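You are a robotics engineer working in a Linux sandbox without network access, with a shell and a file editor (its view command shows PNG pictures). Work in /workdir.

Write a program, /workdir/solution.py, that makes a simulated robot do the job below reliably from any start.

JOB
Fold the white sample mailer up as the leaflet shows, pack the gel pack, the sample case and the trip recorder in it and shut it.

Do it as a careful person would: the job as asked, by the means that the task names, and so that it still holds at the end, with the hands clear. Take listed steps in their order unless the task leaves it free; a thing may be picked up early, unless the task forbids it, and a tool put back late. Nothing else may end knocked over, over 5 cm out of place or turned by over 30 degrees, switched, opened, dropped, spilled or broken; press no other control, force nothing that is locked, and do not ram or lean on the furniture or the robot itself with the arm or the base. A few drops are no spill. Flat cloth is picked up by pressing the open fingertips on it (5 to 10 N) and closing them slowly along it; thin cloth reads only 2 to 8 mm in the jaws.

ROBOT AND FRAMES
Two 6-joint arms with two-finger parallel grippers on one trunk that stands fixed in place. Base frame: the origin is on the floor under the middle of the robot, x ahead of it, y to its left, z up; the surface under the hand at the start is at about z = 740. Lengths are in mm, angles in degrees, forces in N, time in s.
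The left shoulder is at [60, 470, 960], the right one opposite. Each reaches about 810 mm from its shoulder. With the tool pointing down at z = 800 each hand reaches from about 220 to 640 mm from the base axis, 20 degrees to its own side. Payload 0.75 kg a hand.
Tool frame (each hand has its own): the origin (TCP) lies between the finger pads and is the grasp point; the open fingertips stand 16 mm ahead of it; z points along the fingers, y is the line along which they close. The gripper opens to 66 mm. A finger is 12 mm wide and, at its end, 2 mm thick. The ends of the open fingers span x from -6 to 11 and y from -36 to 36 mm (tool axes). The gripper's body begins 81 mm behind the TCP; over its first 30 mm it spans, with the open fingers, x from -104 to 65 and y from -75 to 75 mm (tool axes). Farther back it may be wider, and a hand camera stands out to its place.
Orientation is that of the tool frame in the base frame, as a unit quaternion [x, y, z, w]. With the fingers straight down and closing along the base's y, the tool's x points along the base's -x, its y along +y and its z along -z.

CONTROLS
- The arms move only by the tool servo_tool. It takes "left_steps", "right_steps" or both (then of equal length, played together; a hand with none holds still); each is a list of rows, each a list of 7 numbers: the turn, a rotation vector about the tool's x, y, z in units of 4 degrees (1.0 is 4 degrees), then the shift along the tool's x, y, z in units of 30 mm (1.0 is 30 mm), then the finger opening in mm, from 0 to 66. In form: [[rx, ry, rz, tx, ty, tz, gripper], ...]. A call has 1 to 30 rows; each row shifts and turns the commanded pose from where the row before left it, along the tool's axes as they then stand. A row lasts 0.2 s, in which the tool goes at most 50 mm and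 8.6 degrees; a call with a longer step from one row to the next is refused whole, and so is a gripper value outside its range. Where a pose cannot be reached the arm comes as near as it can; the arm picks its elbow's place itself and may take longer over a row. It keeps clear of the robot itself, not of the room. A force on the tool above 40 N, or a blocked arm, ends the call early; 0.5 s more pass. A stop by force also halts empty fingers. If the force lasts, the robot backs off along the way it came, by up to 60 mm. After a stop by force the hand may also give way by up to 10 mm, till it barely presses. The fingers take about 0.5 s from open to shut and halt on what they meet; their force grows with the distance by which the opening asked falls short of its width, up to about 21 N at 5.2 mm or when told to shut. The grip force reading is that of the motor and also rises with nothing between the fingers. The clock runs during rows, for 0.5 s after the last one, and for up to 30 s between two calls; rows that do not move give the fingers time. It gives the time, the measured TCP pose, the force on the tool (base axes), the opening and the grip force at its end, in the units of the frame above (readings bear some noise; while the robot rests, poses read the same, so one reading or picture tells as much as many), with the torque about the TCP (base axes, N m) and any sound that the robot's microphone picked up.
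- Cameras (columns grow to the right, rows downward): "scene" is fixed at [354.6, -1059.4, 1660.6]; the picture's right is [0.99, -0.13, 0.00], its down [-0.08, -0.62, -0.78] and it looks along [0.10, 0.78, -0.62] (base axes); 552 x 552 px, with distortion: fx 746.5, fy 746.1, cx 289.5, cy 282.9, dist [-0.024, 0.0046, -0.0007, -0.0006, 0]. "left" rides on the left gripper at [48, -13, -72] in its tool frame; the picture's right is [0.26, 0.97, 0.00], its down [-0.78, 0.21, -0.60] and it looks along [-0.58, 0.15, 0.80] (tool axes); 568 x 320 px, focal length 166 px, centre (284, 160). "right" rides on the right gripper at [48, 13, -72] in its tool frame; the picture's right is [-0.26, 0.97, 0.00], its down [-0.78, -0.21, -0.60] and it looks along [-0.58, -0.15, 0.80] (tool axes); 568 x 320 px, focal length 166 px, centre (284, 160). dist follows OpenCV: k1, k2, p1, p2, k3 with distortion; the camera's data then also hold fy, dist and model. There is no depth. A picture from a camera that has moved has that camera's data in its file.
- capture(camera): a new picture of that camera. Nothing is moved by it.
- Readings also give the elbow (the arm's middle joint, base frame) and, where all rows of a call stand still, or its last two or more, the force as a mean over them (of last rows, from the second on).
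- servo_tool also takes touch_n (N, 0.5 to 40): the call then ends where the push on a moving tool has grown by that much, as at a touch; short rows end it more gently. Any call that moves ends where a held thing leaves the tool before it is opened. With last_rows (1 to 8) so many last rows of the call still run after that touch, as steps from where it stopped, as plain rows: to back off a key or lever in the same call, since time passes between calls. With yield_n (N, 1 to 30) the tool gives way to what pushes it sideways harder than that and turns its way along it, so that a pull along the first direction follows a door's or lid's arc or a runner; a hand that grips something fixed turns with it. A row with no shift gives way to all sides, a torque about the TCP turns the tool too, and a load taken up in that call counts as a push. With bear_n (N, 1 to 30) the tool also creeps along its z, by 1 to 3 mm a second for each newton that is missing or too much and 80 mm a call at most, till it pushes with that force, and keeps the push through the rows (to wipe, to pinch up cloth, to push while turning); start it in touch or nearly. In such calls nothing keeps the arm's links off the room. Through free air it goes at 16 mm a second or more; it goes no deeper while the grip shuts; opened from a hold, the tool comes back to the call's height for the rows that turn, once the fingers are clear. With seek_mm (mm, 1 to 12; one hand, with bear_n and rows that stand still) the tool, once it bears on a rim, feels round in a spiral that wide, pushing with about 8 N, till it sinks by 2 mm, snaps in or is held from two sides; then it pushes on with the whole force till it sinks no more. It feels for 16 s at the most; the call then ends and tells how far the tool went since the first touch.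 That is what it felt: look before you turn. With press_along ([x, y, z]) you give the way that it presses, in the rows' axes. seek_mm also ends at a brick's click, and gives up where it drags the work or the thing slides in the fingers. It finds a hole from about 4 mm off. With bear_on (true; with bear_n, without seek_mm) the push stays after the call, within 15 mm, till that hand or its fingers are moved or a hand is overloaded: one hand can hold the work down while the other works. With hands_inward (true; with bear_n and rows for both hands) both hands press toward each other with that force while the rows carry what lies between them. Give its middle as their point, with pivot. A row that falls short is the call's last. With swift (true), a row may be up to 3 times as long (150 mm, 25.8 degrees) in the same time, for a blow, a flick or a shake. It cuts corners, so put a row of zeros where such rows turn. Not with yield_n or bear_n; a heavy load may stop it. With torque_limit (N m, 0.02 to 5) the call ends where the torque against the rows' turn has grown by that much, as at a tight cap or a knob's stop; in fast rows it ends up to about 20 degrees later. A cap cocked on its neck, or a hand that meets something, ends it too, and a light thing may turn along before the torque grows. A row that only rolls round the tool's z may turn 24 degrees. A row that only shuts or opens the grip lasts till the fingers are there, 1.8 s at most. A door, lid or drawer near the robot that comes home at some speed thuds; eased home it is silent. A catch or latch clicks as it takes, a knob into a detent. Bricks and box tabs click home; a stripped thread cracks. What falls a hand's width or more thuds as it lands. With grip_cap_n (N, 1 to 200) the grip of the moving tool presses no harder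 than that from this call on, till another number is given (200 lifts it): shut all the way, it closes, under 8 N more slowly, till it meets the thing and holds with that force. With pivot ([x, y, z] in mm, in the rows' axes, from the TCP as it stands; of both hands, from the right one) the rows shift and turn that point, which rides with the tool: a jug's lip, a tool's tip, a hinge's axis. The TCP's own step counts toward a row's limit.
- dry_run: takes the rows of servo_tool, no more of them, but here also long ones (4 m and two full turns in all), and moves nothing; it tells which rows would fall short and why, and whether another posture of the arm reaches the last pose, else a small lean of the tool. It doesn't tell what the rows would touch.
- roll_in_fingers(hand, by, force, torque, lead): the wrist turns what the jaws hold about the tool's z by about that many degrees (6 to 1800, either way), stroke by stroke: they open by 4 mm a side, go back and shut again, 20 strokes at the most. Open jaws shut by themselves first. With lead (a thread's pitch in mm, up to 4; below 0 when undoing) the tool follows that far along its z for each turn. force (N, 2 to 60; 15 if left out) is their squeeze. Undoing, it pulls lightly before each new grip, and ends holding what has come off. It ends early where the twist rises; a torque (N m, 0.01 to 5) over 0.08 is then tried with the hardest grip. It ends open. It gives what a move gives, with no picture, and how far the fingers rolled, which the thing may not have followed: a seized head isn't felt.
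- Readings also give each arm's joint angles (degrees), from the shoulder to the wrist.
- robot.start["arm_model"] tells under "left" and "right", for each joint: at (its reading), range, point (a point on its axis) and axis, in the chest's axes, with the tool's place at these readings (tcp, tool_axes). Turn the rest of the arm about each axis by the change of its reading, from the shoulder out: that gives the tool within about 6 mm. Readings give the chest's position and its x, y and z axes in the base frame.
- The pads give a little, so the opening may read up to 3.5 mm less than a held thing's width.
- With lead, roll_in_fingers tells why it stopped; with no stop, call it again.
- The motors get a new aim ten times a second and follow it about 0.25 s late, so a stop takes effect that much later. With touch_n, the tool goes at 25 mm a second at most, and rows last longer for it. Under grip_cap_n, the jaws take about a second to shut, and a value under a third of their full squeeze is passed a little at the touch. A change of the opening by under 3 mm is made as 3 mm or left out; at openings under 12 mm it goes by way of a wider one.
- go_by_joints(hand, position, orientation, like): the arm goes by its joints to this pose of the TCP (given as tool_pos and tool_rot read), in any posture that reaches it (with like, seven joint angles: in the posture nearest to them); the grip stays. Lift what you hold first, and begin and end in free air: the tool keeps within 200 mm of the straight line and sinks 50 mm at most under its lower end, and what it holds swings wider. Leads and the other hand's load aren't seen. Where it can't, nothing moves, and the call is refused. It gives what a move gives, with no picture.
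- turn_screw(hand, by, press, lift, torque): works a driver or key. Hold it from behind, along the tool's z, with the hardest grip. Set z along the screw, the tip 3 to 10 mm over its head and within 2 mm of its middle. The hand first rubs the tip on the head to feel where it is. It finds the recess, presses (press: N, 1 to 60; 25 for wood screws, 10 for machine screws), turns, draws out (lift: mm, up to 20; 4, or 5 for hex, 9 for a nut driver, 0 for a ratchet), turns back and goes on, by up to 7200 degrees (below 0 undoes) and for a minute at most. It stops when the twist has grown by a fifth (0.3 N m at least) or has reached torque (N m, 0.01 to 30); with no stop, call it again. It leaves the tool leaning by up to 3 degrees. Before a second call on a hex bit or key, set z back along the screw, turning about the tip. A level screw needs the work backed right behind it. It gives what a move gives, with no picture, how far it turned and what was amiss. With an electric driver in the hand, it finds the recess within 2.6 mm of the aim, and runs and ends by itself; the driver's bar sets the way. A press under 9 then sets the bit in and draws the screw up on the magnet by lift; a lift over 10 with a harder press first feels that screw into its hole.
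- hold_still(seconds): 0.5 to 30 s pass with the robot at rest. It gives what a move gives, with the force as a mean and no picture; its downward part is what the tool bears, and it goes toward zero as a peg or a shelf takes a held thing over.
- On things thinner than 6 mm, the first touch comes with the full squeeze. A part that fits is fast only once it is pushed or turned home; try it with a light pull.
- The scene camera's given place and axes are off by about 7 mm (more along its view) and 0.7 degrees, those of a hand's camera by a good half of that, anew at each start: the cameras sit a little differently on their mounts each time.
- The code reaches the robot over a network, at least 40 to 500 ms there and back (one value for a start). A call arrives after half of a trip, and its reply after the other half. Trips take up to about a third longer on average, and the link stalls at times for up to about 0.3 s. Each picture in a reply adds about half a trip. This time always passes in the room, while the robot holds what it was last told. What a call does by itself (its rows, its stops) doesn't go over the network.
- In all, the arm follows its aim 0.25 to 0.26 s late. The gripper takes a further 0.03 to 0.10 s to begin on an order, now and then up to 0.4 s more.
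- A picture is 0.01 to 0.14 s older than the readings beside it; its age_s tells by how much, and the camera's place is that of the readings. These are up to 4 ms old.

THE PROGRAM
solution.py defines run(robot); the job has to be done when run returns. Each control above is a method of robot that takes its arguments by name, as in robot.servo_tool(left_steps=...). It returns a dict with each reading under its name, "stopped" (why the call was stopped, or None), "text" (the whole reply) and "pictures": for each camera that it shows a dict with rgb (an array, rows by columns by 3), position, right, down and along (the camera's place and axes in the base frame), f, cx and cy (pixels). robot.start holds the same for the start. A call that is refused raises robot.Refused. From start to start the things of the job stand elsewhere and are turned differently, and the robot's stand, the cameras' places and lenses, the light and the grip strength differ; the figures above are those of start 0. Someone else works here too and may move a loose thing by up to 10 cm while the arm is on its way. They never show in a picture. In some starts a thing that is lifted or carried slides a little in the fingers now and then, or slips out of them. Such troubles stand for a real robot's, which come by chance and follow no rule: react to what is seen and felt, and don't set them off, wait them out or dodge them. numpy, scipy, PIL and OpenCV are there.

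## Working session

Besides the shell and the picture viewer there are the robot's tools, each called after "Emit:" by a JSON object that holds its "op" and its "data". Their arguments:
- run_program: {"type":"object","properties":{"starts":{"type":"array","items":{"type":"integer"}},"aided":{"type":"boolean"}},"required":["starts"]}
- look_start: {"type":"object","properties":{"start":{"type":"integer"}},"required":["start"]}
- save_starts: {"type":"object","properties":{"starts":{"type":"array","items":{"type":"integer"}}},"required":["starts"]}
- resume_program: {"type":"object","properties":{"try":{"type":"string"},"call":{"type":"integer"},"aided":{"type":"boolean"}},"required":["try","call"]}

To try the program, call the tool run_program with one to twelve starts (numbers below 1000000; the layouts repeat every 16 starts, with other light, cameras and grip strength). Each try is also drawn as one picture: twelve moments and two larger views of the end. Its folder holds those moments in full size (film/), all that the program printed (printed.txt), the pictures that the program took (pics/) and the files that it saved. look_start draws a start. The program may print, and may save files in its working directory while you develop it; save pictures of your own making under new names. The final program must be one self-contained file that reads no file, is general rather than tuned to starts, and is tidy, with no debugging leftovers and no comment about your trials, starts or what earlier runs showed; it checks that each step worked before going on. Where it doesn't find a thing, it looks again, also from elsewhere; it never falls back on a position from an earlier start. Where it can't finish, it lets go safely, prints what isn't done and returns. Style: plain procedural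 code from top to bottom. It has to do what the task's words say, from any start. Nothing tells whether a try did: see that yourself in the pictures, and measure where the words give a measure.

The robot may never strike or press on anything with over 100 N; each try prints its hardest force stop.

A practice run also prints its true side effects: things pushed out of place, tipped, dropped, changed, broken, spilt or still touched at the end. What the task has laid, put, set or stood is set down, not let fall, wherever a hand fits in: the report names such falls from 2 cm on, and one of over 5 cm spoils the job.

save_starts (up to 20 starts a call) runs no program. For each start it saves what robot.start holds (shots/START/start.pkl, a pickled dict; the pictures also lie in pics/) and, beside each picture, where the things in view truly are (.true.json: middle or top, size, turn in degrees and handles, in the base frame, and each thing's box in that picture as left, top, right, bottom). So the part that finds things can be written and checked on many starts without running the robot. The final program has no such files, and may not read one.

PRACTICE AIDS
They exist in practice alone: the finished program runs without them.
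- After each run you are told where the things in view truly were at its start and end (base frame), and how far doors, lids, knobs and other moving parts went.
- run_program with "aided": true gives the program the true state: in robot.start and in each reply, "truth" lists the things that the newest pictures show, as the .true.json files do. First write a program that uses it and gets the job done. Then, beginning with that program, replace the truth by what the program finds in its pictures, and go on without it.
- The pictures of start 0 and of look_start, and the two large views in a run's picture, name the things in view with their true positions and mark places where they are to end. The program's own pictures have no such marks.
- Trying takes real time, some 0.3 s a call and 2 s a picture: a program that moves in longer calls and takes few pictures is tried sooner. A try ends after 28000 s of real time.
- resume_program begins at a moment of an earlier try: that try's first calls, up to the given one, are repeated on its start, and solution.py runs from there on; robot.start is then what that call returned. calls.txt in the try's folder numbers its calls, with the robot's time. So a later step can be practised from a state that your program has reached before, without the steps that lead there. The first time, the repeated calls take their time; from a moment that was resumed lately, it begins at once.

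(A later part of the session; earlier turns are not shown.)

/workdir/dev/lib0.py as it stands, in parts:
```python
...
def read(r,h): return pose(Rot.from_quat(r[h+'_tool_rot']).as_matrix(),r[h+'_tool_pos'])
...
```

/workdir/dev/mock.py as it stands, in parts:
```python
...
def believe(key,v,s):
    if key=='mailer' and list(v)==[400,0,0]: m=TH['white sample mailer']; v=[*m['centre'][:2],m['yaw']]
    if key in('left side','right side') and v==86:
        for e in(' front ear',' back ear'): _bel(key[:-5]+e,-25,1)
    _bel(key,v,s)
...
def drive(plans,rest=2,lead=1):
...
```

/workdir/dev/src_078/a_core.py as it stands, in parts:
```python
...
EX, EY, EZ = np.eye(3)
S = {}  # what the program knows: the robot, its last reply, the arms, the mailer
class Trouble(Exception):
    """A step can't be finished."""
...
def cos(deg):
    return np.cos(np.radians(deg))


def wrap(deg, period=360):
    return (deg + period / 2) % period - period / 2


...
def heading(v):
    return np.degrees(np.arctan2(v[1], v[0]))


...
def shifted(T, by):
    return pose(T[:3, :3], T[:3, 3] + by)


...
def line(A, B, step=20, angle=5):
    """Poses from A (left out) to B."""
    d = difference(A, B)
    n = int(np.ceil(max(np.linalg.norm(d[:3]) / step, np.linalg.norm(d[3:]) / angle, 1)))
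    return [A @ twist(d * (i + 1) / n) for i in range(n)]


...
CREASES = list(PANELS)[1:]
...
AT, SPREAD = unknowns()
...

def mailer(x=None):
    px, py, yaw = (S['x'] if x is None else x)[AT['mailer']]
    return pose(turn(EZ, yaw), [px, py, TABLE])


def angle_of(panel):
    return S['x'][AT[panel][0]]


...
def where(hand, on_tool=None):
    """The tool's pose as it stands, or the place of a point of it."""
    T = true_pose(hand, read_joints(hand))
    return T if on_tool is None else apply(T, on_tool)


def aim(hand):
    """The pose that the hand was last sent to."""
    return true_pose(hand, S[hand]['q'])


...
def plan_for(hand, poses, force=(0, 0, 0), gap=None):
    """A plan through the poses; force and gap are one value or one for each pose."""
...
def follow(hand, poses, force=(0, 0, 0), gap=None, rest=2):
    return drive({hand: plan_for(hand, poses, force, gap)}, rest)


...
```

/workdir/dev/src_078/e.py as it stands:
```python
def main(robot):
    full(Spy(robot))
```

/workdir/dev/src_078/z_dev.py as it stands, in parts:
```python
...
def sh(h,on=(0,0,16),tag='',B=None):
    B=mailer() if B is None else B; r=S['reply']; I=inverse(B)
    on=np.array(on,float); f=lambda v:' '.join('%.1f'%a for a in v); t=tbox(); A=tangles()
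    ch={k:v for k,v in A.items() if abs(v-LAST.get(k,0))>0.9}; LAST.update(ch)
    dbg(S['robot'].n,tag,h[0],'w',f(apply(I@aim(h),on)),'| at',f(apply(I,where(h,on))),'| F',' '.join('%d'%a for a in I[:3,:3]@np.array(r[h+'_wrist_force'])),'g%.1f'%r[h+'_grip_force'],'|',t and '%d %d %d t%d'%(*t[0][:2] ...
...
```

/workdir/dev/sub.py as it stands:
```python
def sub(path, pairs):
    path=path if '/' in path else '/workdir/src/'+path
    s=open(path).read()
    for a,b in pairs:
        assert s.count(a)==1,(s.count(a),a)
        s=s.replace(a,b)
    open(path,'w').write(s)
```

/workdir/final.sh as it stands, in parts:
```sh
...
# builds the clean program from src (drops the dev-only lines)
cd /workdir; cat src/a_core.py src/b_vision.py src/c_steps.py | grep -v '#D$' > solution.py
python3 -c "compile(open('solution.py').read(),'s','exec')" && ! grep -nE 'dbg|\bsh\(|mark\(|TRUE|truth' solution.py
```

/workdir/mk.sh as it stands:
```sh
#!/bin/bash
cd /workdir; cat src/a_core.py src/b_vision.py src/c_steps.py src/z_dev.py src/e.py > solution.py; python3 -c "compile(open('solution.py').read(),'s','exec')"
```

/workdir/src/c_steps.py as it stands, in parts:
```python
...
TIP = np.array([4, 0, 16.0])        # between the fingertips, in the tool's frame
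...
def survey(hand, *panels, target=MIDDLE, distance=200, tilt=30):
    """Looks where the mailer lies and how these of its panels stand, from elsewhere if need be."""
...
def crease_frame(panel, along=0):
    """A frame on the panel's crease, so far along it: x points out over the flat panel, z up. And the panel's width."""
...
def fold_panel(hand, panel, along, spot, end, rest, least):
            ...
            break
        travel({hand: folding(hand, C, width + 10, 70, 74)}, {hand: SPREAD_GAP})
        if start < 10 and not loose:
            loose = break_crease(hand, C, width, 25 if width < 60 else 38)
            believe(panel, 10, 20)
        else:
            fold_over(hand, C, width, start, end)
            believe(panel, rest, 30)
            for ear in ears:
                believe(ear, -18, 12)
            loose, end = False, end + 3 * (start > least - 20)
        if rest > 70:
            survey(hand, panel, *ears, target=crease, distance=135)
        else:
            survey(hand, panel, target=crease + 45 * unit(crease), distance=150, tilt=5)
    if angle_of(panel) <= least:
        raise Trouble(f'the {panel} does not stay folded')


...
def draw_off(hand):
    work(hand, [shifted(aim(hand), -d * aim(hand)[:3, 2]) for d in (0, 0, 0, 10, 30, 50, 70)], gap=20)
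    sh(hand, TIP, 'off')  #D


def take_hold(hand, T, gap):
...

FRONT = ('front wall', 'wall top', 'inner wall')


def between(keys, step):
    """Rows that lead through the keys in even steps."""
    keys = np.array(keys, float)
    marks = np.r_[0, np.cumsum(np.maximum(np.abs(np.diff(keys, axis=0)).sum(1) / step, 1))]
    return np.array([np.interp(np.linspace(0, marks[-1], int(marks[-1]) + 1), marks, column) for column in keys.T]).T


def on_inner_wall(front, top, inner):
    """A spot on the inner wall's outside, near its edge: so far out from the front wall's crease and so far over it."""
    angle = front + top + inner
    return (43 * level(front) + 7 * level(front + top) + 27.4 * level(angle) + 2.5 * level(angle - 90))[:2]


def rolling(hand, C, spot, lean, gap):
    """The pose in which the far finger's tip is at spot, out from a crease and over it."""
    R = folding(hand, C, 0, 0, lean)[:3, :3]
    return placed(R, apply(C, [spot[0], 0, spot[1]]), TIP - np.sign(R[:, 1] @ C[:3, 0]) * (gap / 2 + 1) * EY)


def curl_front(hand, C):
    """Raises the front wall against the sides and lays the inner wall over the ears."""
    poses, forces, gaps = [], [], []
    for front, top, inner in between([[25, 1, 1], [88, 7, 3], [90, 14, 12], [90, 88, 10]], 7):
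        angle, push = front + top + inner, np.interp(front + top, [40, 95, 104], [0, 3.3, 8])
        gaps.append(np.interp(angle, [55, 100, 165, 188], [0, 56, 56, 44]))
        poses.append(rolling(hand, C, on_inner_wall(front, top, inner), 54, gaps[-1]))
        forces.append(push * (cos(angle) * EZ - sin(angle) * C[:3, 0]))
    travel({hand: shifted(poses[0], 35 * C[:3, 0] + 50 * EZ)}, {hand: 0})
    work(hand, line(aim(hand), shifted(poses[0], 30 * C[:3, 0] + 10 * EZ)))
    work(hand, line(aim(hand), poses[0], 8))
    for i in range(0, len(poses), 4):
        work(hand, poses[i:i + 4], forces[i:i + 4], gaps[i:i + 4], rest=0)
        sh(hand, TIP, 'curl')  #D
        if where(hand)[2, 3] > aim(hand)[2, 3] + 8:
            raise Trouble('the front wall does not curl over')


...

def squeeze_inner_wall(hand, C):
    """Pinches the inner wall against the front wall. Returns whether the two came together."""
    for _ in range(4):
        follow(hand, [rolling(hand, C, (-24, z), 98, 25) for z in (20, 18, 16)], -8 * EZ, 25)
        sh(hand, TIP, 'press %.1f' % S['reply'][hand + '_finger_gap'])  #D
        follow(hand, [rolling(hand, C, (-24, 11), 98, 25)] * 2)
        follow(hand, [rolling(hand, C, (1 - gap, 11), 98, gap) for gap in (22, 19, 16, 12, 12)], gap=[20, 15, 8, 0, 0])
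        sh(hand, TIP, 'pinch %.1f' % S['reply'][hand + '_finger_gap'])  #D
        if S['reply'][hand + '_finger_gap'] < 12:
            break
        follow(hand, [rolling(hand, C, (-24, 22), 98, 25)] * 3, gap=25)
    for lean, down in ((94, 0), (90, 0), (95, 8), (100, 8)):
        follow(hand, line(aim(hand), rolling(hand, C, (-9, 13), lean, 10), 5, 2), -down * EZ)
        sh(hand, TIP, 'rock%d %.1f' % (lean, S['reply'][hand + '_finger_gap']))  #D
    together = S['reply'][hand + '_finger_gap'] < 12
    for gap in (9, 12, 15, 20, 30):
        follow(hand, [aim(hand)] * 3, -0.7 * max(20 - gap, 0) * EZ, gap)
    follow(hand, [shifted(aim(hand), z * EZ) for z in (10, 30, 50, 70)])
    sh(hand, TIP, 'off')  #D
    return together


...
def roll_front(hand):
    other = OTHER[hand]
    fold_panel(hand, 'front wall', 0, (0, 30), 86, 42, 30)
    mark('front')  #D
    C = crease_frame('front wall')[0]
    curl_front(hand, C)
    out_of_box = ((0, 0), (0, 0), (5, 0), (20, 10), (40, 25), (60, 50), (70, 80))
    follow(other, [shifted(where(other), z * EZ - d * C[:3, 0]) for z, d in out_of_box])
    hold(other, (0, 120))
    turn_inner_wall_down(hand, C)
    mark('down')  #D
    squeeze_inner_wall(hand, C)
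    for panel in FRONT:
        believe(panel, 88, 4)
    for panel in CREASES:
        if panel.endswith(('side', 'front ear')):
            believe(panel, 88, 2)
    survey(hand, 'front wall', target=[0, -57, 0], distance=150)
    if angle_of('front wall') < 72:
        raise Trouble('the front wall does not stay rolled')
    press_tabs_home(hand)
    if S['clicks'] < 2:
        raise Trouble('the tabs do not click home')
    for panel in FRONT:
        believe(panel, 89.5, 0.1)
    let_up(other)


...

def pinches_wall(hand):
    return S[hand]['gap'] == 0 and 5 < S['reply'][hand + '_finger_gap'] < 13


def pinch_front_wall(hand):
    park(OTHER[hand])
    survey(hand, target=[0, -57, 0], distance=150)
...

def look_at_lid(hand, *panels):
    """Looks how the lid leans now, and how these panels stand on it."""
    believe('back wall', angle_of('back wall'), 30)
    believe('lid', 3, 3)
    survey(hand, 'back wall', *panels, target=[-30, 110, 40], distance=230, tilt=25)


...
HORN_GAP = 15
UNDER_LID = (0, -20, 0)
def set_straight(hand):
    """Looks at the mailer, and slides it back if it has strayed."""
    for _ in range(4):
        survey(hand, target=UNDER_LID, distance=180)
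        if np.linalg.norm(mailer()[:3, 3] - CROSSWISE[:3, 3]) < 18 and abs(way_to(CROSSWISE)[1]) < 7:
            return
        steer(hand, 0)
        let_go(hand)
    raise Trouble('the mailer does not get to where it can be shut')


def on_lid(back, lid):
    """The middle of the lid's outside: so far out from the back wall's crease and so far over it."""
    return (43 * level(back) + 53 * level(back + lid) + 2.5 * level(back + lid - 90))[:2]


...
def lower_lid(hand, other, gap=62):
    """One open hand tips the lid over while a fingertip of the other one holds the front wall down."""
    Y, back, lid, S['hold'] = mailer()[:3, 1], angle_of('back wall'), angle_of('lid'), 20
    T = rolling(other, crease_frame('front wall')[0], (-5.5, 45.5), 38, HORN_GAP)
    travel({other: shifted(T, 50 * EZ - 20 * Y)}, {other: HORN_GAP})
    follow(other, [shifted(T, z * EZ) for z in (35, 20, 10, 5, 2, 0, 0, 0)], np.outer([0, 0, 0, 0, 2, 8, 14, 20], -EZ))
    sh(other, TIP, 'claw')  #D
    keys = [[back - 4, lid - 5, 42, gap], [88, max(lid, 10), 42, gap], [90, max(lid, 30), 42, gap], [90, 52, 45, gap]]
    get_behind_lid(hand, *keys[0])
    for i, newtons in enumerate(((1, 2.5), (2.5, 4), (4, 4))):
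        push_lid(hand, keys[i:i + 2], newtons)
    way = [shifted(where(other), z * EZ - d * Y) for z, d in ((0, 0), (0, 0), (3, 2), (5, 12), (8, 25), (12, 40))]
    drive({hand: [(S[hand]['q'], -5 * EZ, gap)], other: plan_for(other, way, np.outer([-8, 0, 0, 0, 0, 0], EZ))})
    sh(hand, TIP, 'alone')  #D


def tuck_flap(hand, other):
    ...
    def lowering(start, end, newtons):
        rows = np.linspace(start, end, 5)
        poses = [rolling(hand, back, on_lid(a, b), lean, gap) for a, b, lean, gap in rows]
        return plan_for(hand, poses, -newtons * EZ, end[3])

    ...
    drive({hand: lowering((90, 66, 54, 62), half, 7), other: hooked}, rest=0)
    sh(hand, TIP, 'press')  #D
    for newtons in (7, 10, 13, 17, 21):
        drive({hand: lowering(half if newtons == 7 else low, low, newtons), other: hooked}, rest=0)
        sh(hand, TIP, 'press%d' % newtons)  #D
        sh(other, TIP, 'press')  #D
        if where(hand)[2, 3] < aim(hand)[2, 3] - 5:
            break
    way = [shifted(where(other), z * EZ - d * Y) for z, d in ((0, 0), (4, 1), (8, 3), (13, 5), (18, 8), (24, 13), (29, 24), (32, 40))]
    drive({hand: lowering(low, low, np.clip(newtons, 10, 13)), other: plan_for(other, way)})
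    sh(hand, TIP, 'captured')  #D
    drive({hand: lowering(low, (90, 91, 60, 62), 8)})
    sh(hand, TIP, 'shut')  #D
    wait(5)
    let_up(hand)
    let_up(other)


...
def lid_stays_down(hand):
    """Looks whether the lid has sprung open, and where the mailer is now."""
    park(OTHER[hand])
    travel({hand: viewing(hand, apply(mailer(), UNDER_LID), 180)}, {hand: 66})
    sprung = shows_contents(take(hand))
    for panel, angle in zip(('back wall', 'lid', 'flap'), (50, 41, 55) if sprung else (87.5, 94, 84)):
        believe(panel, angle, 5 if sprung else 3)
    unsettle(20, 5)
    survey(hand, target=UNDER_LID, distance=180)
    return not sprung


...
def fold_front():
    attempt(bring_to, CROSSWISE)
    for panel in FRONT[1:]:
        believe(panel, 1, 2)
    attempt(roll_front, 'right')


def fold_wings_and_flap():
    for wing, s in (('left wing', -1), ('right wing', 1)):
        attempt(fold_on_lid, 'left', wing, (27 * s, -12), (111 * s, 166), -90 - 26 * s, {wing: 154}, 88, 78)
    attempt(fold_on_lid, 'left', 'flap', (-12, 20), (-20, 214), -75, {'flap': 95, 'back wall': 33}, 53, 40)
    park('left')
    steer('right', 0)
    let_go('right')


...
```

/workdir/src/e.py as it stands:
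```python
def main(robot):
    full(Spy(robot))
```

```bash
cd /workdir; python3 - <<'EOF'
exec(open('dev/sub.py').read())
sub('c_steps.py',[
# A
("""    poses, forces, gaps = [], [], []
    for front, top, inner in between([[25, 1, 1], [88, 7, 3], [90, 14, 12], [90, 88, 10]], 7):
""","""    poses, forces, gaps, bent_top = [], [], [], angle_of('wall top')
    for front, top, inner in between([[25, bent_top, 1], [88, bent_top + 6, 3], [90, bent_top + 13, 12], [90, 88, 10]], 7):
"""),
("""    poses, forces, gaps = [], [], []
    for front, top, inner, lean in between([[90, 88, 10, 54], [90, 90, 10, 98], [90, 90, 52, 98]], 7):
        spot = on_inner_wall(front, top, inner)
        gaps.append(np.interp(lean, [60, 90], [44, np.interp(inner, [28, 45], [7, 2.5]) - spot[0]]))
        poses.append(rolling(hand, C, spot, lean, gaps[-1]))
        forces.append(3 * cos(front + top + inner) * EZ)
    for i in range(0, len(poses), 7):
        follow(hand, poses[i:i + 7], forces[i:i + 7], gaps[i:i + 7])
        sh(hand, TIP, 'tuck %.1f' % S['reply'][hand + '_finger_gap'])  #D
""","""    for lean, clearance in ((54, 7), (80, 13), (70, 19)):
        poses, forces, gaps = [], [], []
        for top, inner, lean in between([[88, 10, lean], [90, 10, 85], [90, 52, 98]], 7):
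            spot = on_inner_wall(90, top, inner)
            gaps.append(np.interp(lean, [60, 85], [44, np.interp(inner, [28, 45], [clearance, 2.5]) - spot[0]]))
            poses.append(rolling(hand, C, spot, lean, gaps[-1]))
            forces.append(3 * cos(90 + top + inner) * EZ)
        follow(hand, line(aim(hand), poses[0], 8), forces[0], gaps[0])
        for i in range(0, len(poses), 7):
            follow(hand, poses[i:i + 7], forces[i:i + 7], gaps[i:i + 7])
            sh(hand, TIP, 'tuck %.1f' % S['reply'][hand + '_finger_gap'])  #D
        if where(hand)[2, 3] < poses[-1][2, 3] + 11:
            return
    raise Trouble('the inner wall does not turn down')
"""),
("""    \"\"\"Pinches the inner wall against the front wall. Returns whether the two came together.\"\"\"
""","""    \"\"\"Pinches the inner wall against the front wall and rocks it, so that its tabs find their slots.\"\"\"
"""),
("""        if S['reply'][hand + '_finger_gap'] < 12:
            break
        follow(hand, [rolling(hand, C, (-24, 22), 98, 25)] * 3, gap=25)
""","""        if pinches_wall(hand) and where(hand)[2, 3] < aim(hand)[2, 3] + 15:
            break
        follow(hand, [rolling(hand, C, (-24, 22), 98, 25)] * 3, gap=25)
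    else:
        raise Trouble('the inner wall does not come up to the front wall')
"""),
("""    together = S['reply'][hand + '_finger_gap'] < 12
""",""),
("""    sh(hand, TIP, 'off')  #D
    return together
""","""    sh(hand, TIP, 'off')  #D
"""),
("""def pinches_wall(hand):
    return S[hand]['gap'] == 0 and 5 < S['reply'][hand + '_finger_gap'] < 13


""",""),
("""def squeeze_inner_wall(hand, C):
""","""def pinches_wall(hand):
    return S[hand]['gap'] == 0 and 5 < S['reply'][hand + '_finger_gap'] < 12.5


def squeeze_inner_wall(hand, C):
"""),
("""    curl_front(hand, C)
    out_of_box""","""    for panel, angle in zip(FRONT, (52, 56, 5)):      # as it would spring back from here on
        believe(panel, angle, 10)
    out_of_box"""),
("""    C = crease_frame('front wall')[0]
    for panel, angle in zip(FRONT, (52""","""    C = crease_frame('front wall')[0]
    curl_front(hand, C)
    for panel, angle in zip(FRONT, (52"""),
# C
("""def look_at_lid(hand, *panels):
    \"\"\"Looks how the lid leans now, and how these panels stand on it.\"\"\"
    believe('back wall', angle_of('back wall'), 30)
    believe('lid', 3, 3)
    survey(hand, 'back wall', *panels, target=[-30, 110, 40], distance=230, tilt=25)
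""","""def look_at_lid(hand, panel='back wall'):
    \"\"\"Looks how the lid leans now, or how one of its panels stands on it.\"\"\"
    believe('back wall', angle_of('back wall'), 6)
    believe('lid', 3, 3)
    survey(hand, panel, target=[-30, 110, 40], distance=230, tilt=25)
"""),
("{wing: 154}, 88, 78)","{wing: 154}, 88, 62)"),
("{'flap': 95, 'back wall': 33}, 53, 40)","{'flap': 95, 'back wall': 35}, 53, 33)"),
# B
("""    keys = [[back - 4, lid - 5, 42, gap], [88,""","""    over_table = np.clip((on_lid(back - 4, lid - 5)[1] - 8) / cos(42), 0, gap)
    keys = [[back - 4, lid - 5, 42, over_table], [88,"""),
# D
("((0, 0), (0, 0), (3, 2), (5, 12), (8, 25), (12, 40))]\n    drive({hand: [(S[hand]['q'], -5 * EZ, gap)], other: plan_for(other, way, np.outer([-8, 0, 0, 0, 0, 0], EZ))})",
 "((0, 0), (0, 0), (5, 0), (9, 4), (11, 14), (12, 26), (12, 40))]\n    drive({hand: [(S[hand]['q'], -5 * EZ, gap)], other: plan_for(other, way, np.outer([-8, 0, 0, 0, 0, 0, 0], EZ))})"),
("""    way = [shifted(where(other), z * EZ - d * Y) for z, d in ((0, 0), (4, 1), (8, 3), (13, 5), (18, 8), (24, 13), (29, 24), (32, 40))]
    drive({hand: lowering(low, low, np.clip(newtons, 10, 13)), other: plan_for(other, way)})
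""","""    way = [shifted(where(other), z * EZ - d * Y)
           for z, d in ((-1, 2), (-1, 2), (3, 3.5), (7, 5.5), (12, 7.5), (17, 10.5), (23, 15), (28, 26), (32, 42))]
    drive({hand: lowering(low, low, np.clip(newtons, 10, 13)), other: plan_for(other, way, gap=HORN_GAP + 6)})
"""),
("""    survey(hand, target=UNDER_LID, distance=180)
    return not sprung
""","""    survey(hand, target=UNDER_LID, distance=180)
    S['x'][AT['mailer'][2]] = wrap(heading(mailer()[:3, 0]), 180)     # shut, it looks the same both ways round
    return not sprung
"""),
])
EOF
grep -n "def roll_front" -A32 src/c_steps.py; cat dev/mock.py | head -60
```

```text
549:def roll_front(hand):
550-    other = OTHER[hand]
551-    fold_panel(hand, 'front wall', 0, (0, 30), 86, 42, 30)
552-    mark('front')  #D
553-    C = crease_frame('front wall')[0]
554-    curl_front(hand, C)
555-    for panel, angle in zip(FRONT, (52, 56, 5)):      # as it would spring back from here on
556-        believe(panel, angle, 10)
557-    out_of_box = ((0, 0), (0, 0), (5, 0), (20, 10), (40, 25), (60, 50), (70, 80))
558-    follow(other, [shifted(where(other), z * EZ - d * C[:3, 0]) for z, d in out_of_box])
559-    hold(other, (0, 120))
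560-    turn_inner_wall_down(hand, C)
561-    mark('down')  #D
562-    squeeze_inner_wall(hand, C)
563-    for panel in FRONT:
564-        believe(panel, 88, 4)
565-    for panel in CREASES:
566-        if panel.endswith(('side', 'front ear')):
567-            believe(panel, 88, 2)
568-    survey(hand, 'front wall', target=[0, -57, 0], distance=150)
569-    if angle_of('front wall') < 72:
570-        raise Trouble('the front wall does not stay rolled')
571-    press_tabs_home(hand)
572-    if S['clicks'] < 2:
573-        raise Trouble('the tabs do not click home')
574-    for panel in FRONT:
575-        believe(panel, 89.5, 0.1)
576-    let_up(other)
577-
578-
579-# ---------------------------------------------------------------- standing the lid up
580-
581-def pinch_front_wall(hand):
"""kinematic mock: python3 dev/mock.py [start]; prints hand-hand clearance and lowest body point"""
import sys,pickle,json,copy,os,numpy as np
from scipy.spatial import cKDTree
G={}; exec(open('/workdir/solution.py').read(),G)
k=int(sys.argv[1]) if len(sys.argv)>1 else 1
def box(x,y,z,s=12):
    g=[np.linspace(a,b,int((b-a)/s)+2) for a,b in (x,y,z)]
    return np.stack(np.meshgrid(*g),-1).reshape(-1,3)
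def cloud(h,gap):
    sy=-13 if h=='left' else 13
    body=[box((-32,32),(-76,76),(-100,-72)),box((-38,25),(-30,30),(-215,-100)),box((-122,-40),(-24,24),(-138,-104)),box((32,67),(sy-13,sy+13),(-90,-62))]
    f=[]
    for s in(1,-1):
        for z in np.arange(16,-72,-6):
            t=min((16-z)/56,1)
            for x in np.linspace(-1-24*t,9+21*t,4):
                for y in (8*t,2+25*t): f.append((x,s*(gap/2+y),z))
    return np.vstack(body),np.array(f)
class Mock:
    class Refused(Exception): pass
    def __init__(s):
        s.start=pickle.load(open(f'/workdir/shots/{k}/start.pkl','rb'))
        t=json.load(open(f'/workdir/shots/{k}/pics/000_scene.true.json')); s.start['truth']=t['things'] if isinstance(t,dict) else t
        s.r=copy.deepcopy(s.start); s.T={h:G['pose'](G['Rotation'].from_quat(s.r[h+'_tool_rot']).as_matrix(),s.r[h+'_tool_pos']) for h in('left','right')}; s.n=0
    def put(s,h,T,q=None):
        J=np.array(s.r[h+'_joint angles']); s.T[h]=T
        J[G['JOINTS']],e=G['backward'](h,T,J[G['JOINTS']] if q is None else q)
        s.r[h+'_joint angles']=list(J); s.r[h+'_tool_pos']=list(T[:3,3]); s.r[h+'_tool_rot']=list(G['Rotation'].from_matrix(T[:3,:3]).as_quat())
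    def servo_tool(s,**kw):
        n=max(len(kw.get(h+'_steps',[])) for h in s.T); assert n<=30; near=999; low=999; far=0; pitch=99; s.n+=1
        for i in range(n):
            P={}
            for h in s.T:
                rows=kw.get(h+'_steps')
                if rows:
                    r=np.array(rows[i]); assert np.linalg.norm(r[:3])*4<=8.6 and np.linalg.norm(r[3:6])*30<=50 and 0<=r[6]<=66,r
                    s.put(h,s.T[h]@G['twist'](np.r_[r[3:6]*30,r[:3]*4])); s.r[h+'_finger_gap']=r[6]; pitch=min(pitch,s.r[h+'_joint angles'][5])
        if pitch<12: print('   !! call',G['S']['robot'].n,'pitch %d'%pitch)
        s.r['time_s']+=0.2*n+0.5
        return copy.copy(s.r)
    def hold_still(s,seconds): return copy.copy(s.r)
    def capture(s,camera): return {'pictures':{camera:s.start['pictures'][camera]},'truth':s.start['truth']}
os.makedirs('/tmp/mock',exist_ok=True); os.chdir('/tmp/mock')
_loc=G['locate']; _res=G['restore']
G['locate']=lambda *a,**k: True; G['shows_contents']=lambda v:False
TH={}
for f in __import__('glob').glob(f'/workdir/shots/{k}/pics/000_*.true.json'):
    t=json.load(open(f)); TH.update({a['name']:a for a in (t['things'] if isinstance(t,dict) else t)})
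TH.setdefault('trip recorder',dict(centre=[450,-300],yaw=0))
def spot(v,n):
    P=G['S']['things'].get(n); t=TH[n]
    return P if P is not None else G['pose'](G['turn']([0,0,1],t['yaw']+90),[*t['centre'][:2],740])
G['spot_thing']=spot; G['holds']=lambda h,n:True; G['grip_as_seen']=lambda h,n,g:g
_bel=G['believe']
def believe(key,v,s):
    if key=='mailer' and list(v)==[400,0,0]: m=TH['white sample mailer']; v=[*m['centre'][:2],m['yaw']]
    if key in('left side','right side') and v==86:
        for e in(' front ear',' back ear'): _bel(key[:-5]+e,-25,1)
    _bel(key,v,s)
G['believe']=believe
```

```bash
cd /workdir; python3 - <<'EOF'
exec(open('dev/sub.py').read())
sub('c_steps.py',[
("""    for lean, clearance in ((54, 7), (80, 13), (70, 19)):
""","""    for first_lean, clearance in ((54, 7), (80, 13), (70, 19)):
"""),
("between([[88, 10, lean], [90","between([[88, 10, first_lean], [90"),
("""    for panel, angle in zip(FRONT, (52, 56, 5)):      # as it would spring back from here on
        believe(panel, angle, 10)
""","""    believe_all(FRONT, SPRUNG_BACK, 10)
"""),
("""    for panel in FRONT:
        believe(panel, 88, 4)
    for panel in CREASES:
        if panel.endswith(('side', 'front ear')):
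            believe(panel, 88, 2)
""","""    believe_all(FRONT, 88, 4)
    believe_all([panel for panel in CREASES if panel.endswith(('side', 'front ear'))], 88, 2)
"""),
("""    if angle_of('front wall') < 72:
""","""    if angle_of('front wall') < 72:
        believe_all(FRONT, SPRUNG_BACK, 10)
"""),
("""    for panel in FRONT:
        believe(panel, 89.5, 0.1)
""","""    believe_all(FRONT, 89.5, 0.1)
"""),
("""FRONT = ('front wall', 'wall top', 'inner wall')
""","""FRONT = ('front wall', 'wall top', 'inner wall')
SPRUNG_BACK = (52, 56, 5)       # their angles, if the curled wall is let go before its tabs are home
"""),
("""    for panel in FRONT[1:]:
        believe(panel, 1, 2)
""","""    believe_all(FRONT[1:], 1, 2)
"""),
("""    for panel, angle in zip(('back wall', 'lid', 'flap'), (50, 41, 55) if sprung else (87.5, 94, 84)):
        believe(panel, angle, 5 if sprung else 3)
""","""    believe_all(('back wall', 'lid', 'flap'), (50, 41, 55) if sprung else (87.5, 94, 84), 5 if sprung else 3)
"""),
("""            for ear in ears:
                believe(ear, -18, 12)
""","""            believe_all(ears, -18, 12)
"""),
])
sub('a_core.py',[("""def mailer(x=None):
""","""def believe_all(panels, angles, spread):
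    for panel, angle in zip(panels, np.broadcast_to(angles, len(panels))):
        believe(panel, angle, spread)


def mailer(x=None):
""")])
EOF
printf 'def main(robot):\n    full(Spy(robot))\n' > src/e.py; ./mk.sh; sed -n 60,100p dev/mock.py; for k in 1 8; do python3 dev/mock.py $k | tail -8; done
```

```text
G['believe']=believe
_pt=G['press_tabs_home']
def pt(h): G['S']['clicks']=2; _pt(h)
G['press_tabs_home']=pt; G['find_fingers']=lambda v:0; G['view_of']=lambda c,p:{}
def restore(robot,path):
    _res(robot,path); S=G['S']
    for h in robot.T: robot.put(h,S[h]['command'],S[h]['q']); robot.r[h+'_finger_gap']=S[h]['gap']
    S['reply']=copy.copy(robot.r)
_tb=G['take_bearings']; G['take_bearings']=lambda h:None
G['leaflet_foot']=lambda v:[714,648,624,678,650,660,642,660,720,663,625,696,633,663,762,660][k%16]
_bc=G['break_crease']
def bc(*a): _bc(*a); return True
G['break_crease']=bc
G['restore']=restore; G['sh']=lambda *a,**k:None; G['cheat']=lambda:None; G['MOCK']=True
class Any(dict):
    def get(s,k,d=None): return 90
    def __missing__(s,k): return 90

_drive=G['drive']; SEEN={}
def card():
    out=[]
    for n,T in G['panel_poses'](G['S']['x']).items():
        o=np.array(G['PANELS'][n][3],float); g=np.stack(np.meshgrid(*[np.linspace(a,b,int((b-a)/5)+2) for a,b in zip(o.min(0)+.1,o.max(0)-.1)]),-1).reshape(-1,2)
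        g=g[G['inside'](g,o)]; out.append(G['apply'](G['mailer']()@T,np.c_[g,np.full(len(g),1.5)]))
    return cKDTree(np.vstack(out))
def drive(plans,rest=2,lead=1):
    S=G['S']; near=low=999; far=0; plat=999; tree=card(); bc=fc=999; who=sys._getframe(1).f_code.co_name
    for i in range(max(map(len,plans.values()))):
        P={}
        for h in G['HANDS']:
            q,_,gap=plans[h][min(i,len(plans[h])-1)] if h in plans else (S[h]['q'],0,S[h]['gap'])
            b,f=cloud(h,gap); P[h]=G['apply'](G['true_pose'](h,q),np.vstack([b,f])); low=min(low,P[h][:len(b),2].min()-740); far=max(far,(P[h][:,0]-0.45*(P[h][:,2]-740)).max())
            if h in plans:
                d=tree.query(P[h])[0]; bc=min(bc,d[:len(b)].min()); fc=min(fc,d[len(b):].min())
            plat=min(plat,np.maximum(P[h][:,0]-180,P[h][:,2]-850).min())
        near=min(near,cKDTree(P['left']).query(P['right'])[0].min())
    W=G['who']().replace('drive<','')
    if os.environ.get('CMD') and any(np.linalg.norm(p[-1][1][:2])>3 for p in plans.values()):
        n2=999
        for i in range(max(map(len,plans.values()))):
            P={}
   !! call 271 bend<raise_back<attempt hands 19 low 103 leaflet 505 platform 63 body-card 58 fingers-card 0
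   !! call 283 bend<fold_on_lid<attempt hands 74 low 93 leaflet 484 platform 116 body-card 1 fingers-card 0
   !! call 294 travel<take_hold<th hands 124 low 103 leaflet 532 platform 112 body-card 85 fingers-card 11
   !! call 297 bend<fold_on_lid<attempt hands 39 low 91 leaflet 538 platform 85 body-card 1 fingers-card 0
   !! call 409 travel<park<lid_stays_down hands 94 low 140 leaflet 457 platform 85 body-card 4 fingers-card 0
The mailer is folded, packed and shut.
cal:19 clear:68 laid:86 sides:130 ears:190 front:221 down:236 rolled:256 open:276 flap:322 gel:342 sample:362 trip:381 shut:427
time 948 calls 347
   !! call 279 bend<raise_back<attempt hands 19 low 103 leaflet 505 platform 63 body-card 58 fingers-card 0
   !! call 291 bend<fold_on_lid<attempt hands 74 low 93 leaflet 484 platform 116 body-card 1 fingers-card 0
   !! call 302 travel<take_hold<th hands 124 low 103 leaflet 532 platform 112 body-card 85 fingers-card 11
   !! call 305 bend<fold_on_lid<attempt hands 39 low 91 leaflet 538 platform 85 body-card 1 fingers-card 0
   !! call 417 travel<park<lid_stays_down hands 94 low 140 leaflet 457 platform 85 body-card 4 fingers-card 0
The mailer is folded, packed and shut.
cal:19 clear:76 laid:94 sides:138 ears:198 front:229 down:244 rolled:264 open:284 flap:330 gel:350 sample:370 trip:389 shut:435
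time 972 calls 354
```

```bash
cd /workdir; cp -r src dev/src_079
```

```text
(no output)
```

Emit:
{"op": "run_program", "data": {"starts": [143,130,138,112,139,131,136,140,133,101,100,9], "aided": true}}

```text
start 143: the program ran to its end; ended at 1229 s after 463 calls; force stops 0; side effects: none; picture: runs/079_start143/film.png
truly, at the start (base frame, mm): white sample mailer middle [441.0, -53.0, 741.0], turned 22.0 degrees; gel pack middle [472.0, 283.0, 751.0], turned -106.0 degrees; white sample mailer inside top [440.0, -51.0, 743.0], turned 22.0 degrees; sample case middle [694.0, -389.0, 752.0], turned -169.0 degrees; trip recorder middle [267.0, -271.0, 749.0], turned 52.0 degrees; white sample mailer left front ear middle [365.0, -169.0, 741.0], turned to -0.0 degrees (shut 90.0, open 0.0); white sample mailer left side middle [336.0, -94.0, 741.0], turned to 0.0 degrees (shut 90.0, open 0.0); white sample mailer wall top middle [479.0, -149.0, 741.0], turned to -0.0 degrees (shut 90.0, open 0.0); white sample mailer inner wall middle [488.0, -171.0, 741.0], turned to 0.0 degrees (shut 90.0, open 0.0); white sample mailer front wall middle [470.0, -125.0, 741.0], turned to -0.0 degrees (shut 90.0, open 0.0); white sample mailer left lid wing middle [289.0, 53.0, 741.0], turned to 0.0 degrees (shut 90.0, open 0.0); white sample mailer left back ear middle [307.0, -22.0, 741.0], turned to 0.0 degrees (shut 90.0, open 0.0); white sample mailer lid middle [385.0, 88.0, 741.0], turned to -0.0 degrees (shut 90.0, open 0.0); white sample mailer lid flap middle [360.0, 152.0, 741.0], turned to 0.0 degrees (shut 90.0, open 0.0); white sample mailer back wall middle [412.0, 20.0, 741.0], turned to -0.0 degrees (shut 90.0, open 0.0);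 white sample mailer right front ear middle [576.0, -86.0, 741.0], turned to -0.0 degrees (shut 90.0, open 0.0)
truly, at the end (base frame, mm): white sample mailer middle [422.0, -43.0, 741.0], turned 0.0 degrees; gel pack middle [372.0, -35.0, 754.0], turned -179.0 degrees; white sample mailer inside top [422.0, -41.0, 743.0], turned 0.0 degrees; sample case middle [419.0, -39.0, 755.0], turned -2.0 degrees; trip recorder middle [473.0, -36.0, 752.0], turned 178.0 degrees; white sample mailer left front ear middle [358.0, -96.0, 763.0], turned to 89.5 degrees (shut 90.0, open 0.0); white sample mailer wall top middle [422.0, -97.0, 785.0], turned to 87.6 degrees (shut 90.0, open 0.0); white sample mailer front wall middle [422.0, -100.0, 763.0], turned to 89.3 degrees (shut 90.0, open 0.0); white sample mailer inner wall middle [422.0, -93.0, 764.0], turned to 91.4 degrees (shut 90.0, open 0.0); white sample mailer left side middle [331.0, -43.0, 763.0], turned to 89.9 degrees (shut 90.0, open 0.0); white sample mailer lid middle [422.0, -36.0, 781.0], turned to 96.4 degrees (shut 90.0, open 0.0); white sample mailer left back ear middle [355.0, 11.0, 763.0], turned to 89.3 degrees (shut 90.0, open 0.0); white sample mailer back wall middle [422.0, 15.0, 763.0], turned to 87.3 degrees (shut 90.0, open 0.0); white sample mailer right side middle [514.0, -43.0, 763.0], turned to 89.9 degrees (shut 90.0, open 0.0); white sample mailer right back ear middle [489.0, 10.0, 763.0], turned to 89.3 degrees (shut 90.0, open 0.0)
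truly, parts that move: white sample mailer left front ear turns from 90 (shut) to 0 (open) degrees: -0 at the start, -30.8 to 146.4 on the way, 89.5 at the end; white sample mailer left side turns from 90 (shut) to 0 (open) degrees: 0 at the start, 0 to 147.2 on the way, 89.9 at the end; white sample mailer wall top turns from 90 (shut) to 0 (open) degrees: -0 at the start, -0.1 to 98 on the way, 87.6 at the end; white sample mailer inner wall turns from 90 (shut) to 0 (open) degrees: 0 at the start, 0 to 112.7 on the way, 91.4 at the end; white sample mailer front wall turns from 90 (shut) to 0 (open) degrees: -0 at the start, -0.1 to 91.8 on the way, 89.3 at the end; white sample mailer left lid wing turns from 90 (shut) to 0 (open) degrees: 0 at the start, -1.3 to 145.1 on the way, 87.5 at the end; white sample mailer left back ear turns from 90 (shut) to 0 (open) degrees: 0 at the start, -30.8 to 146.5 on the way, 89.3 at the end; white sample mailer lid turns from 90 (shut) to 0 (open) degrees: -0 at the start, -5.8 to 96.5 on the way, 96.4 at the end
272 STOP stopped in row 5 (right hand): the held thing left the tool; the commanded pose is now the squeeze_inner_wall<roll_front<attempt
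279 HEARD 'click, click' squeeze_inner_wall<roll_front<attempt
The mailer is folded, packed and shut.
cal:19 clear:85 laid:119 sides:165 ears:225 front:256 down:271 rolled:292 open:312 flap:358 gel:379 sample:400 trip:420 shut:463

start 130: the program ran to its end; ended at 1354 s after 468 calls; force stops 0; side effects: none; picture: runs/079_start130/film.png
truly, at the start (base frame, mm): white sample mailer middle [400.0, -3.0, 741.0], turned 147.0 degrees; gel pack middle [484.0, 297.0, 751.0], turned -129.0 degrees; white sample mailer inside top [399.0, -5.0, 743.0], turned 147.0 degrees; sample case middle [455.0, -279.0, 752.0], turned 175.0 degrees; trip recorder middle [326.0, -295.0, 749.0], turned 158.0 degrees; white sample mailer lid middle [318.0, -130.0, 741.0], turned to -0.0 degrees (shut 90.0, open 0.0); white sample mailer lid flap middle [280.0, -188.0, 741.0], turned to 0.0 degrees (shut 90.0, open 0.0); white sample mailer left lid wing middle [402.0, -188.0, 741.0], turned to 0.0 degrees (shut 90.0, open 0.0); white sample mailer back wall middle [357.0, -69.0, 741.0], turned to -0.0 degrees (shut 90.0, open 0.0); white sample mailer right lid wing middle [230.0, -77.0, 741.0], turned to 0.0 degrees (shut 90.0, open 0.0); white sample mailer left back ear middle [452.0, -130.0, 741.0], turned to 0.0 degrees (shut 90.0, open 0.0); white sample mailer right back ear middle [263.0, -7.0, 741.0], turned to 0.0 degrees (shut 90.0, open 0.0); white sample mailer left side middle [495.0, -65.0, 741.0], turned to 0.0 degrees (shut 90.0, open 0.0); white sample mailer right side middle [305.0, 58.0, 741.0], turned to 0.0 degrees (shut 90.0, open 0.0); white sample mailer right front ear middle [349.0, 125.0, 741.0], turned to -0.0 degrees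 (shut 90.0, open 0.0); white sample mailer front wall middle [442.0, 62.0, 741.0], turned to -0.0 degrees (shut 90.0, open 0.0)
truly, at the end (base frame, mm): white sample mailer middle [435.0, -37.0, 741.0], turned 0.0 degrees; gel pack middle [381.0, -30.0, 754.0], turned -1.0 degrees; white sample mailer inside top [435.0, -35.0, 743.0], turned 0.0 degrees; sample case middle [429.0, -29.0, 755.0], turned -1.0 degrees; trip recorder middle [483.0, -30.0, 752.0], turned -2.0 degrees; white sample mailer wall top middle [435.0, -91.0, 785.0], turned to 90.0 degrees (shut 90.0, open 0.0); white sample mailer front wall middle [435.0, -94.0, 763.0], turned to 89.3 degrees (shut 90.0, open 0.0); white sample mailer inner wall middle [435.0, -87.0, 763.0], turned to 89.1 degrees (shut 90.0, open 0.0); white sample mailer left side middle [343.0, -37.0, 763.0], turned to 89.9 degrees (shut 90.0, open 0.0); white sample mailer left lid wing middle [347.0, -32.0, 766.0], turned to 87.5 degrees (shut 90.0, open 0.0); white sample mailer lid middle [435.0, -30.0, 781.0], turned to 96.4 degrees (shut 90.0, open 0.0); white sample mailer left back ear middle [368.0, 16.0, 763.0], turned to 89.3 degrees (shut 90.0, open 0.0); white sample mailer back wall middle [435.0, 21.0, 763.0], turned to 87.3 degrees (shut 90.0, open 0.0); white sample mailer right side middle [526.0, -37.0, 763.0], turned to 89.9 degrees (shut 90.0, open 0.0); white sample mailer right lid wing middle [523.0, -31.0, 766.0], turned to 87.5 degrees (shut 90.0, open 0.0); white sample mailer right back ear middle [502.0, 17.0, 763.0], turned to 89.3 degrees (shut 90.0, open 0.0)
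truly, parts that move: white sample mailer lid turns from 90 (shut) to 0 (open) degrees: -0 at the start, -3.9 to 96.5 on the way, 96.4 at the end; white sample mailer lid flap turns from 90 (shut) to 0 (open) degrees: 0 at the start, -23.7 to 106.3 on the way, 83 at the end; white sample mailer left lid wing turns from 90 (shut) to 0 (open) degrees: 0 at the start, -1.3 to 144.6 on the way, 87.5 at the end; white sample mailer back wall turns from 90 (shut) to 0 (open) degrees: -0 at the start, -0.9 to 90.7 on the way, 87.3 at the end; white sample mailer right lid wing turns from 90 (shut) to 0 (open) degrees: 0 at the start, 0 to 148.6 on the way, 87.5 at the end; white sample mailer left back ear turns from 90 (shut) to 0 (open) degrees: 0 at the start, -28.1 to 146.1 on the way, 89.3 at the end; white sample mailer right back ear turns from 90 (shut) to 0 (open) degrees: 0 at the start, -27.9 to 145.7 on the way, 89.3 at the end; white sample mailer left side turns from 90 (shut) to 0 (open) degrees: 0 at the start, 0 to 146.7 on the way, 89.9 at the end
271 HEARD 'click, click' squeeze_inner_wall<roll_front<attempt
The mailer is folded, packed and shut.
cal:19 clear:71 laid:113 sides:158 ears:218 front:249 down:264 rolled:284 open:304 flap:361 gel:382 sample:403 trip:425 shut:468

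start 138: the program ran to its end; ended at 1382 s after 495 calls; force stops 0; side effects: none; picture: runs/079_start138/film.png
truly, at the start (base frame, mm): white sample mailer middle [291.0, 32.0, 741.0], turned -57.0 degrees; gel pack middle [429.0, 337.0, 751.0], turned -124.0 degrees; white sample mailer inside top [292.0, 33.0, 743.0], turned -57.0 degrees; sample case middle [580.0, -257.0, 752.0], turned -26.0 degrees; trip recorder middle [245.0, -246.0, 749.0], turned -13.0 degrees; white sample mailer right front ear middle [284.0, -107.0, 741.0], turned to -0.0 degrees (shut 90.0, open 0.0); white sample mailer right side middle [352.0, -64.0, 741.0], turned to 0.0 degrees (shut 90.0, open 0.0); white sample mailer left side middle [230.0, 127.0, 741.0], turned to 0.0 degrees (shut 90.0, open 0.0); white sample mailer left back ear middle [295.0, 169.0, 741.0], turned to 0.0 degrees (shut 90.0, open 0.0); white sample mailer back wall middle [357.0, 74.0, 741.0], turned to -0.0 degrees (shut 90.0, open 0.0); white sample mailer left front ear middle [162.0, 84.0, 741.0], turned to -0.0 degrees (shut 90.0, open 0.0); white sample mailer right back ear middle [417.0, -22.0, 741.0], turned to 0.0 degrees (shut 90.0, open 0.0); white sample mailer front wall middle [225.0, -10.0, 741.0], turned to -0.0 degrees (shut 90.0, open 0.0); white sample mailer wall top middle [204.0, -24.0, 741.0], turned to -0.0 degrees (shut 90.0, open 0.0); white sample mailer inner wall middle [183.0, -37.0, 741.0], turned to -0.0 degrees (shut 90.0, open 0.0); white sample mailer left lid wing middle [365.0, 201.0, 741.0], turned to 0.0 degrees (shut 90.0, open 0.0)
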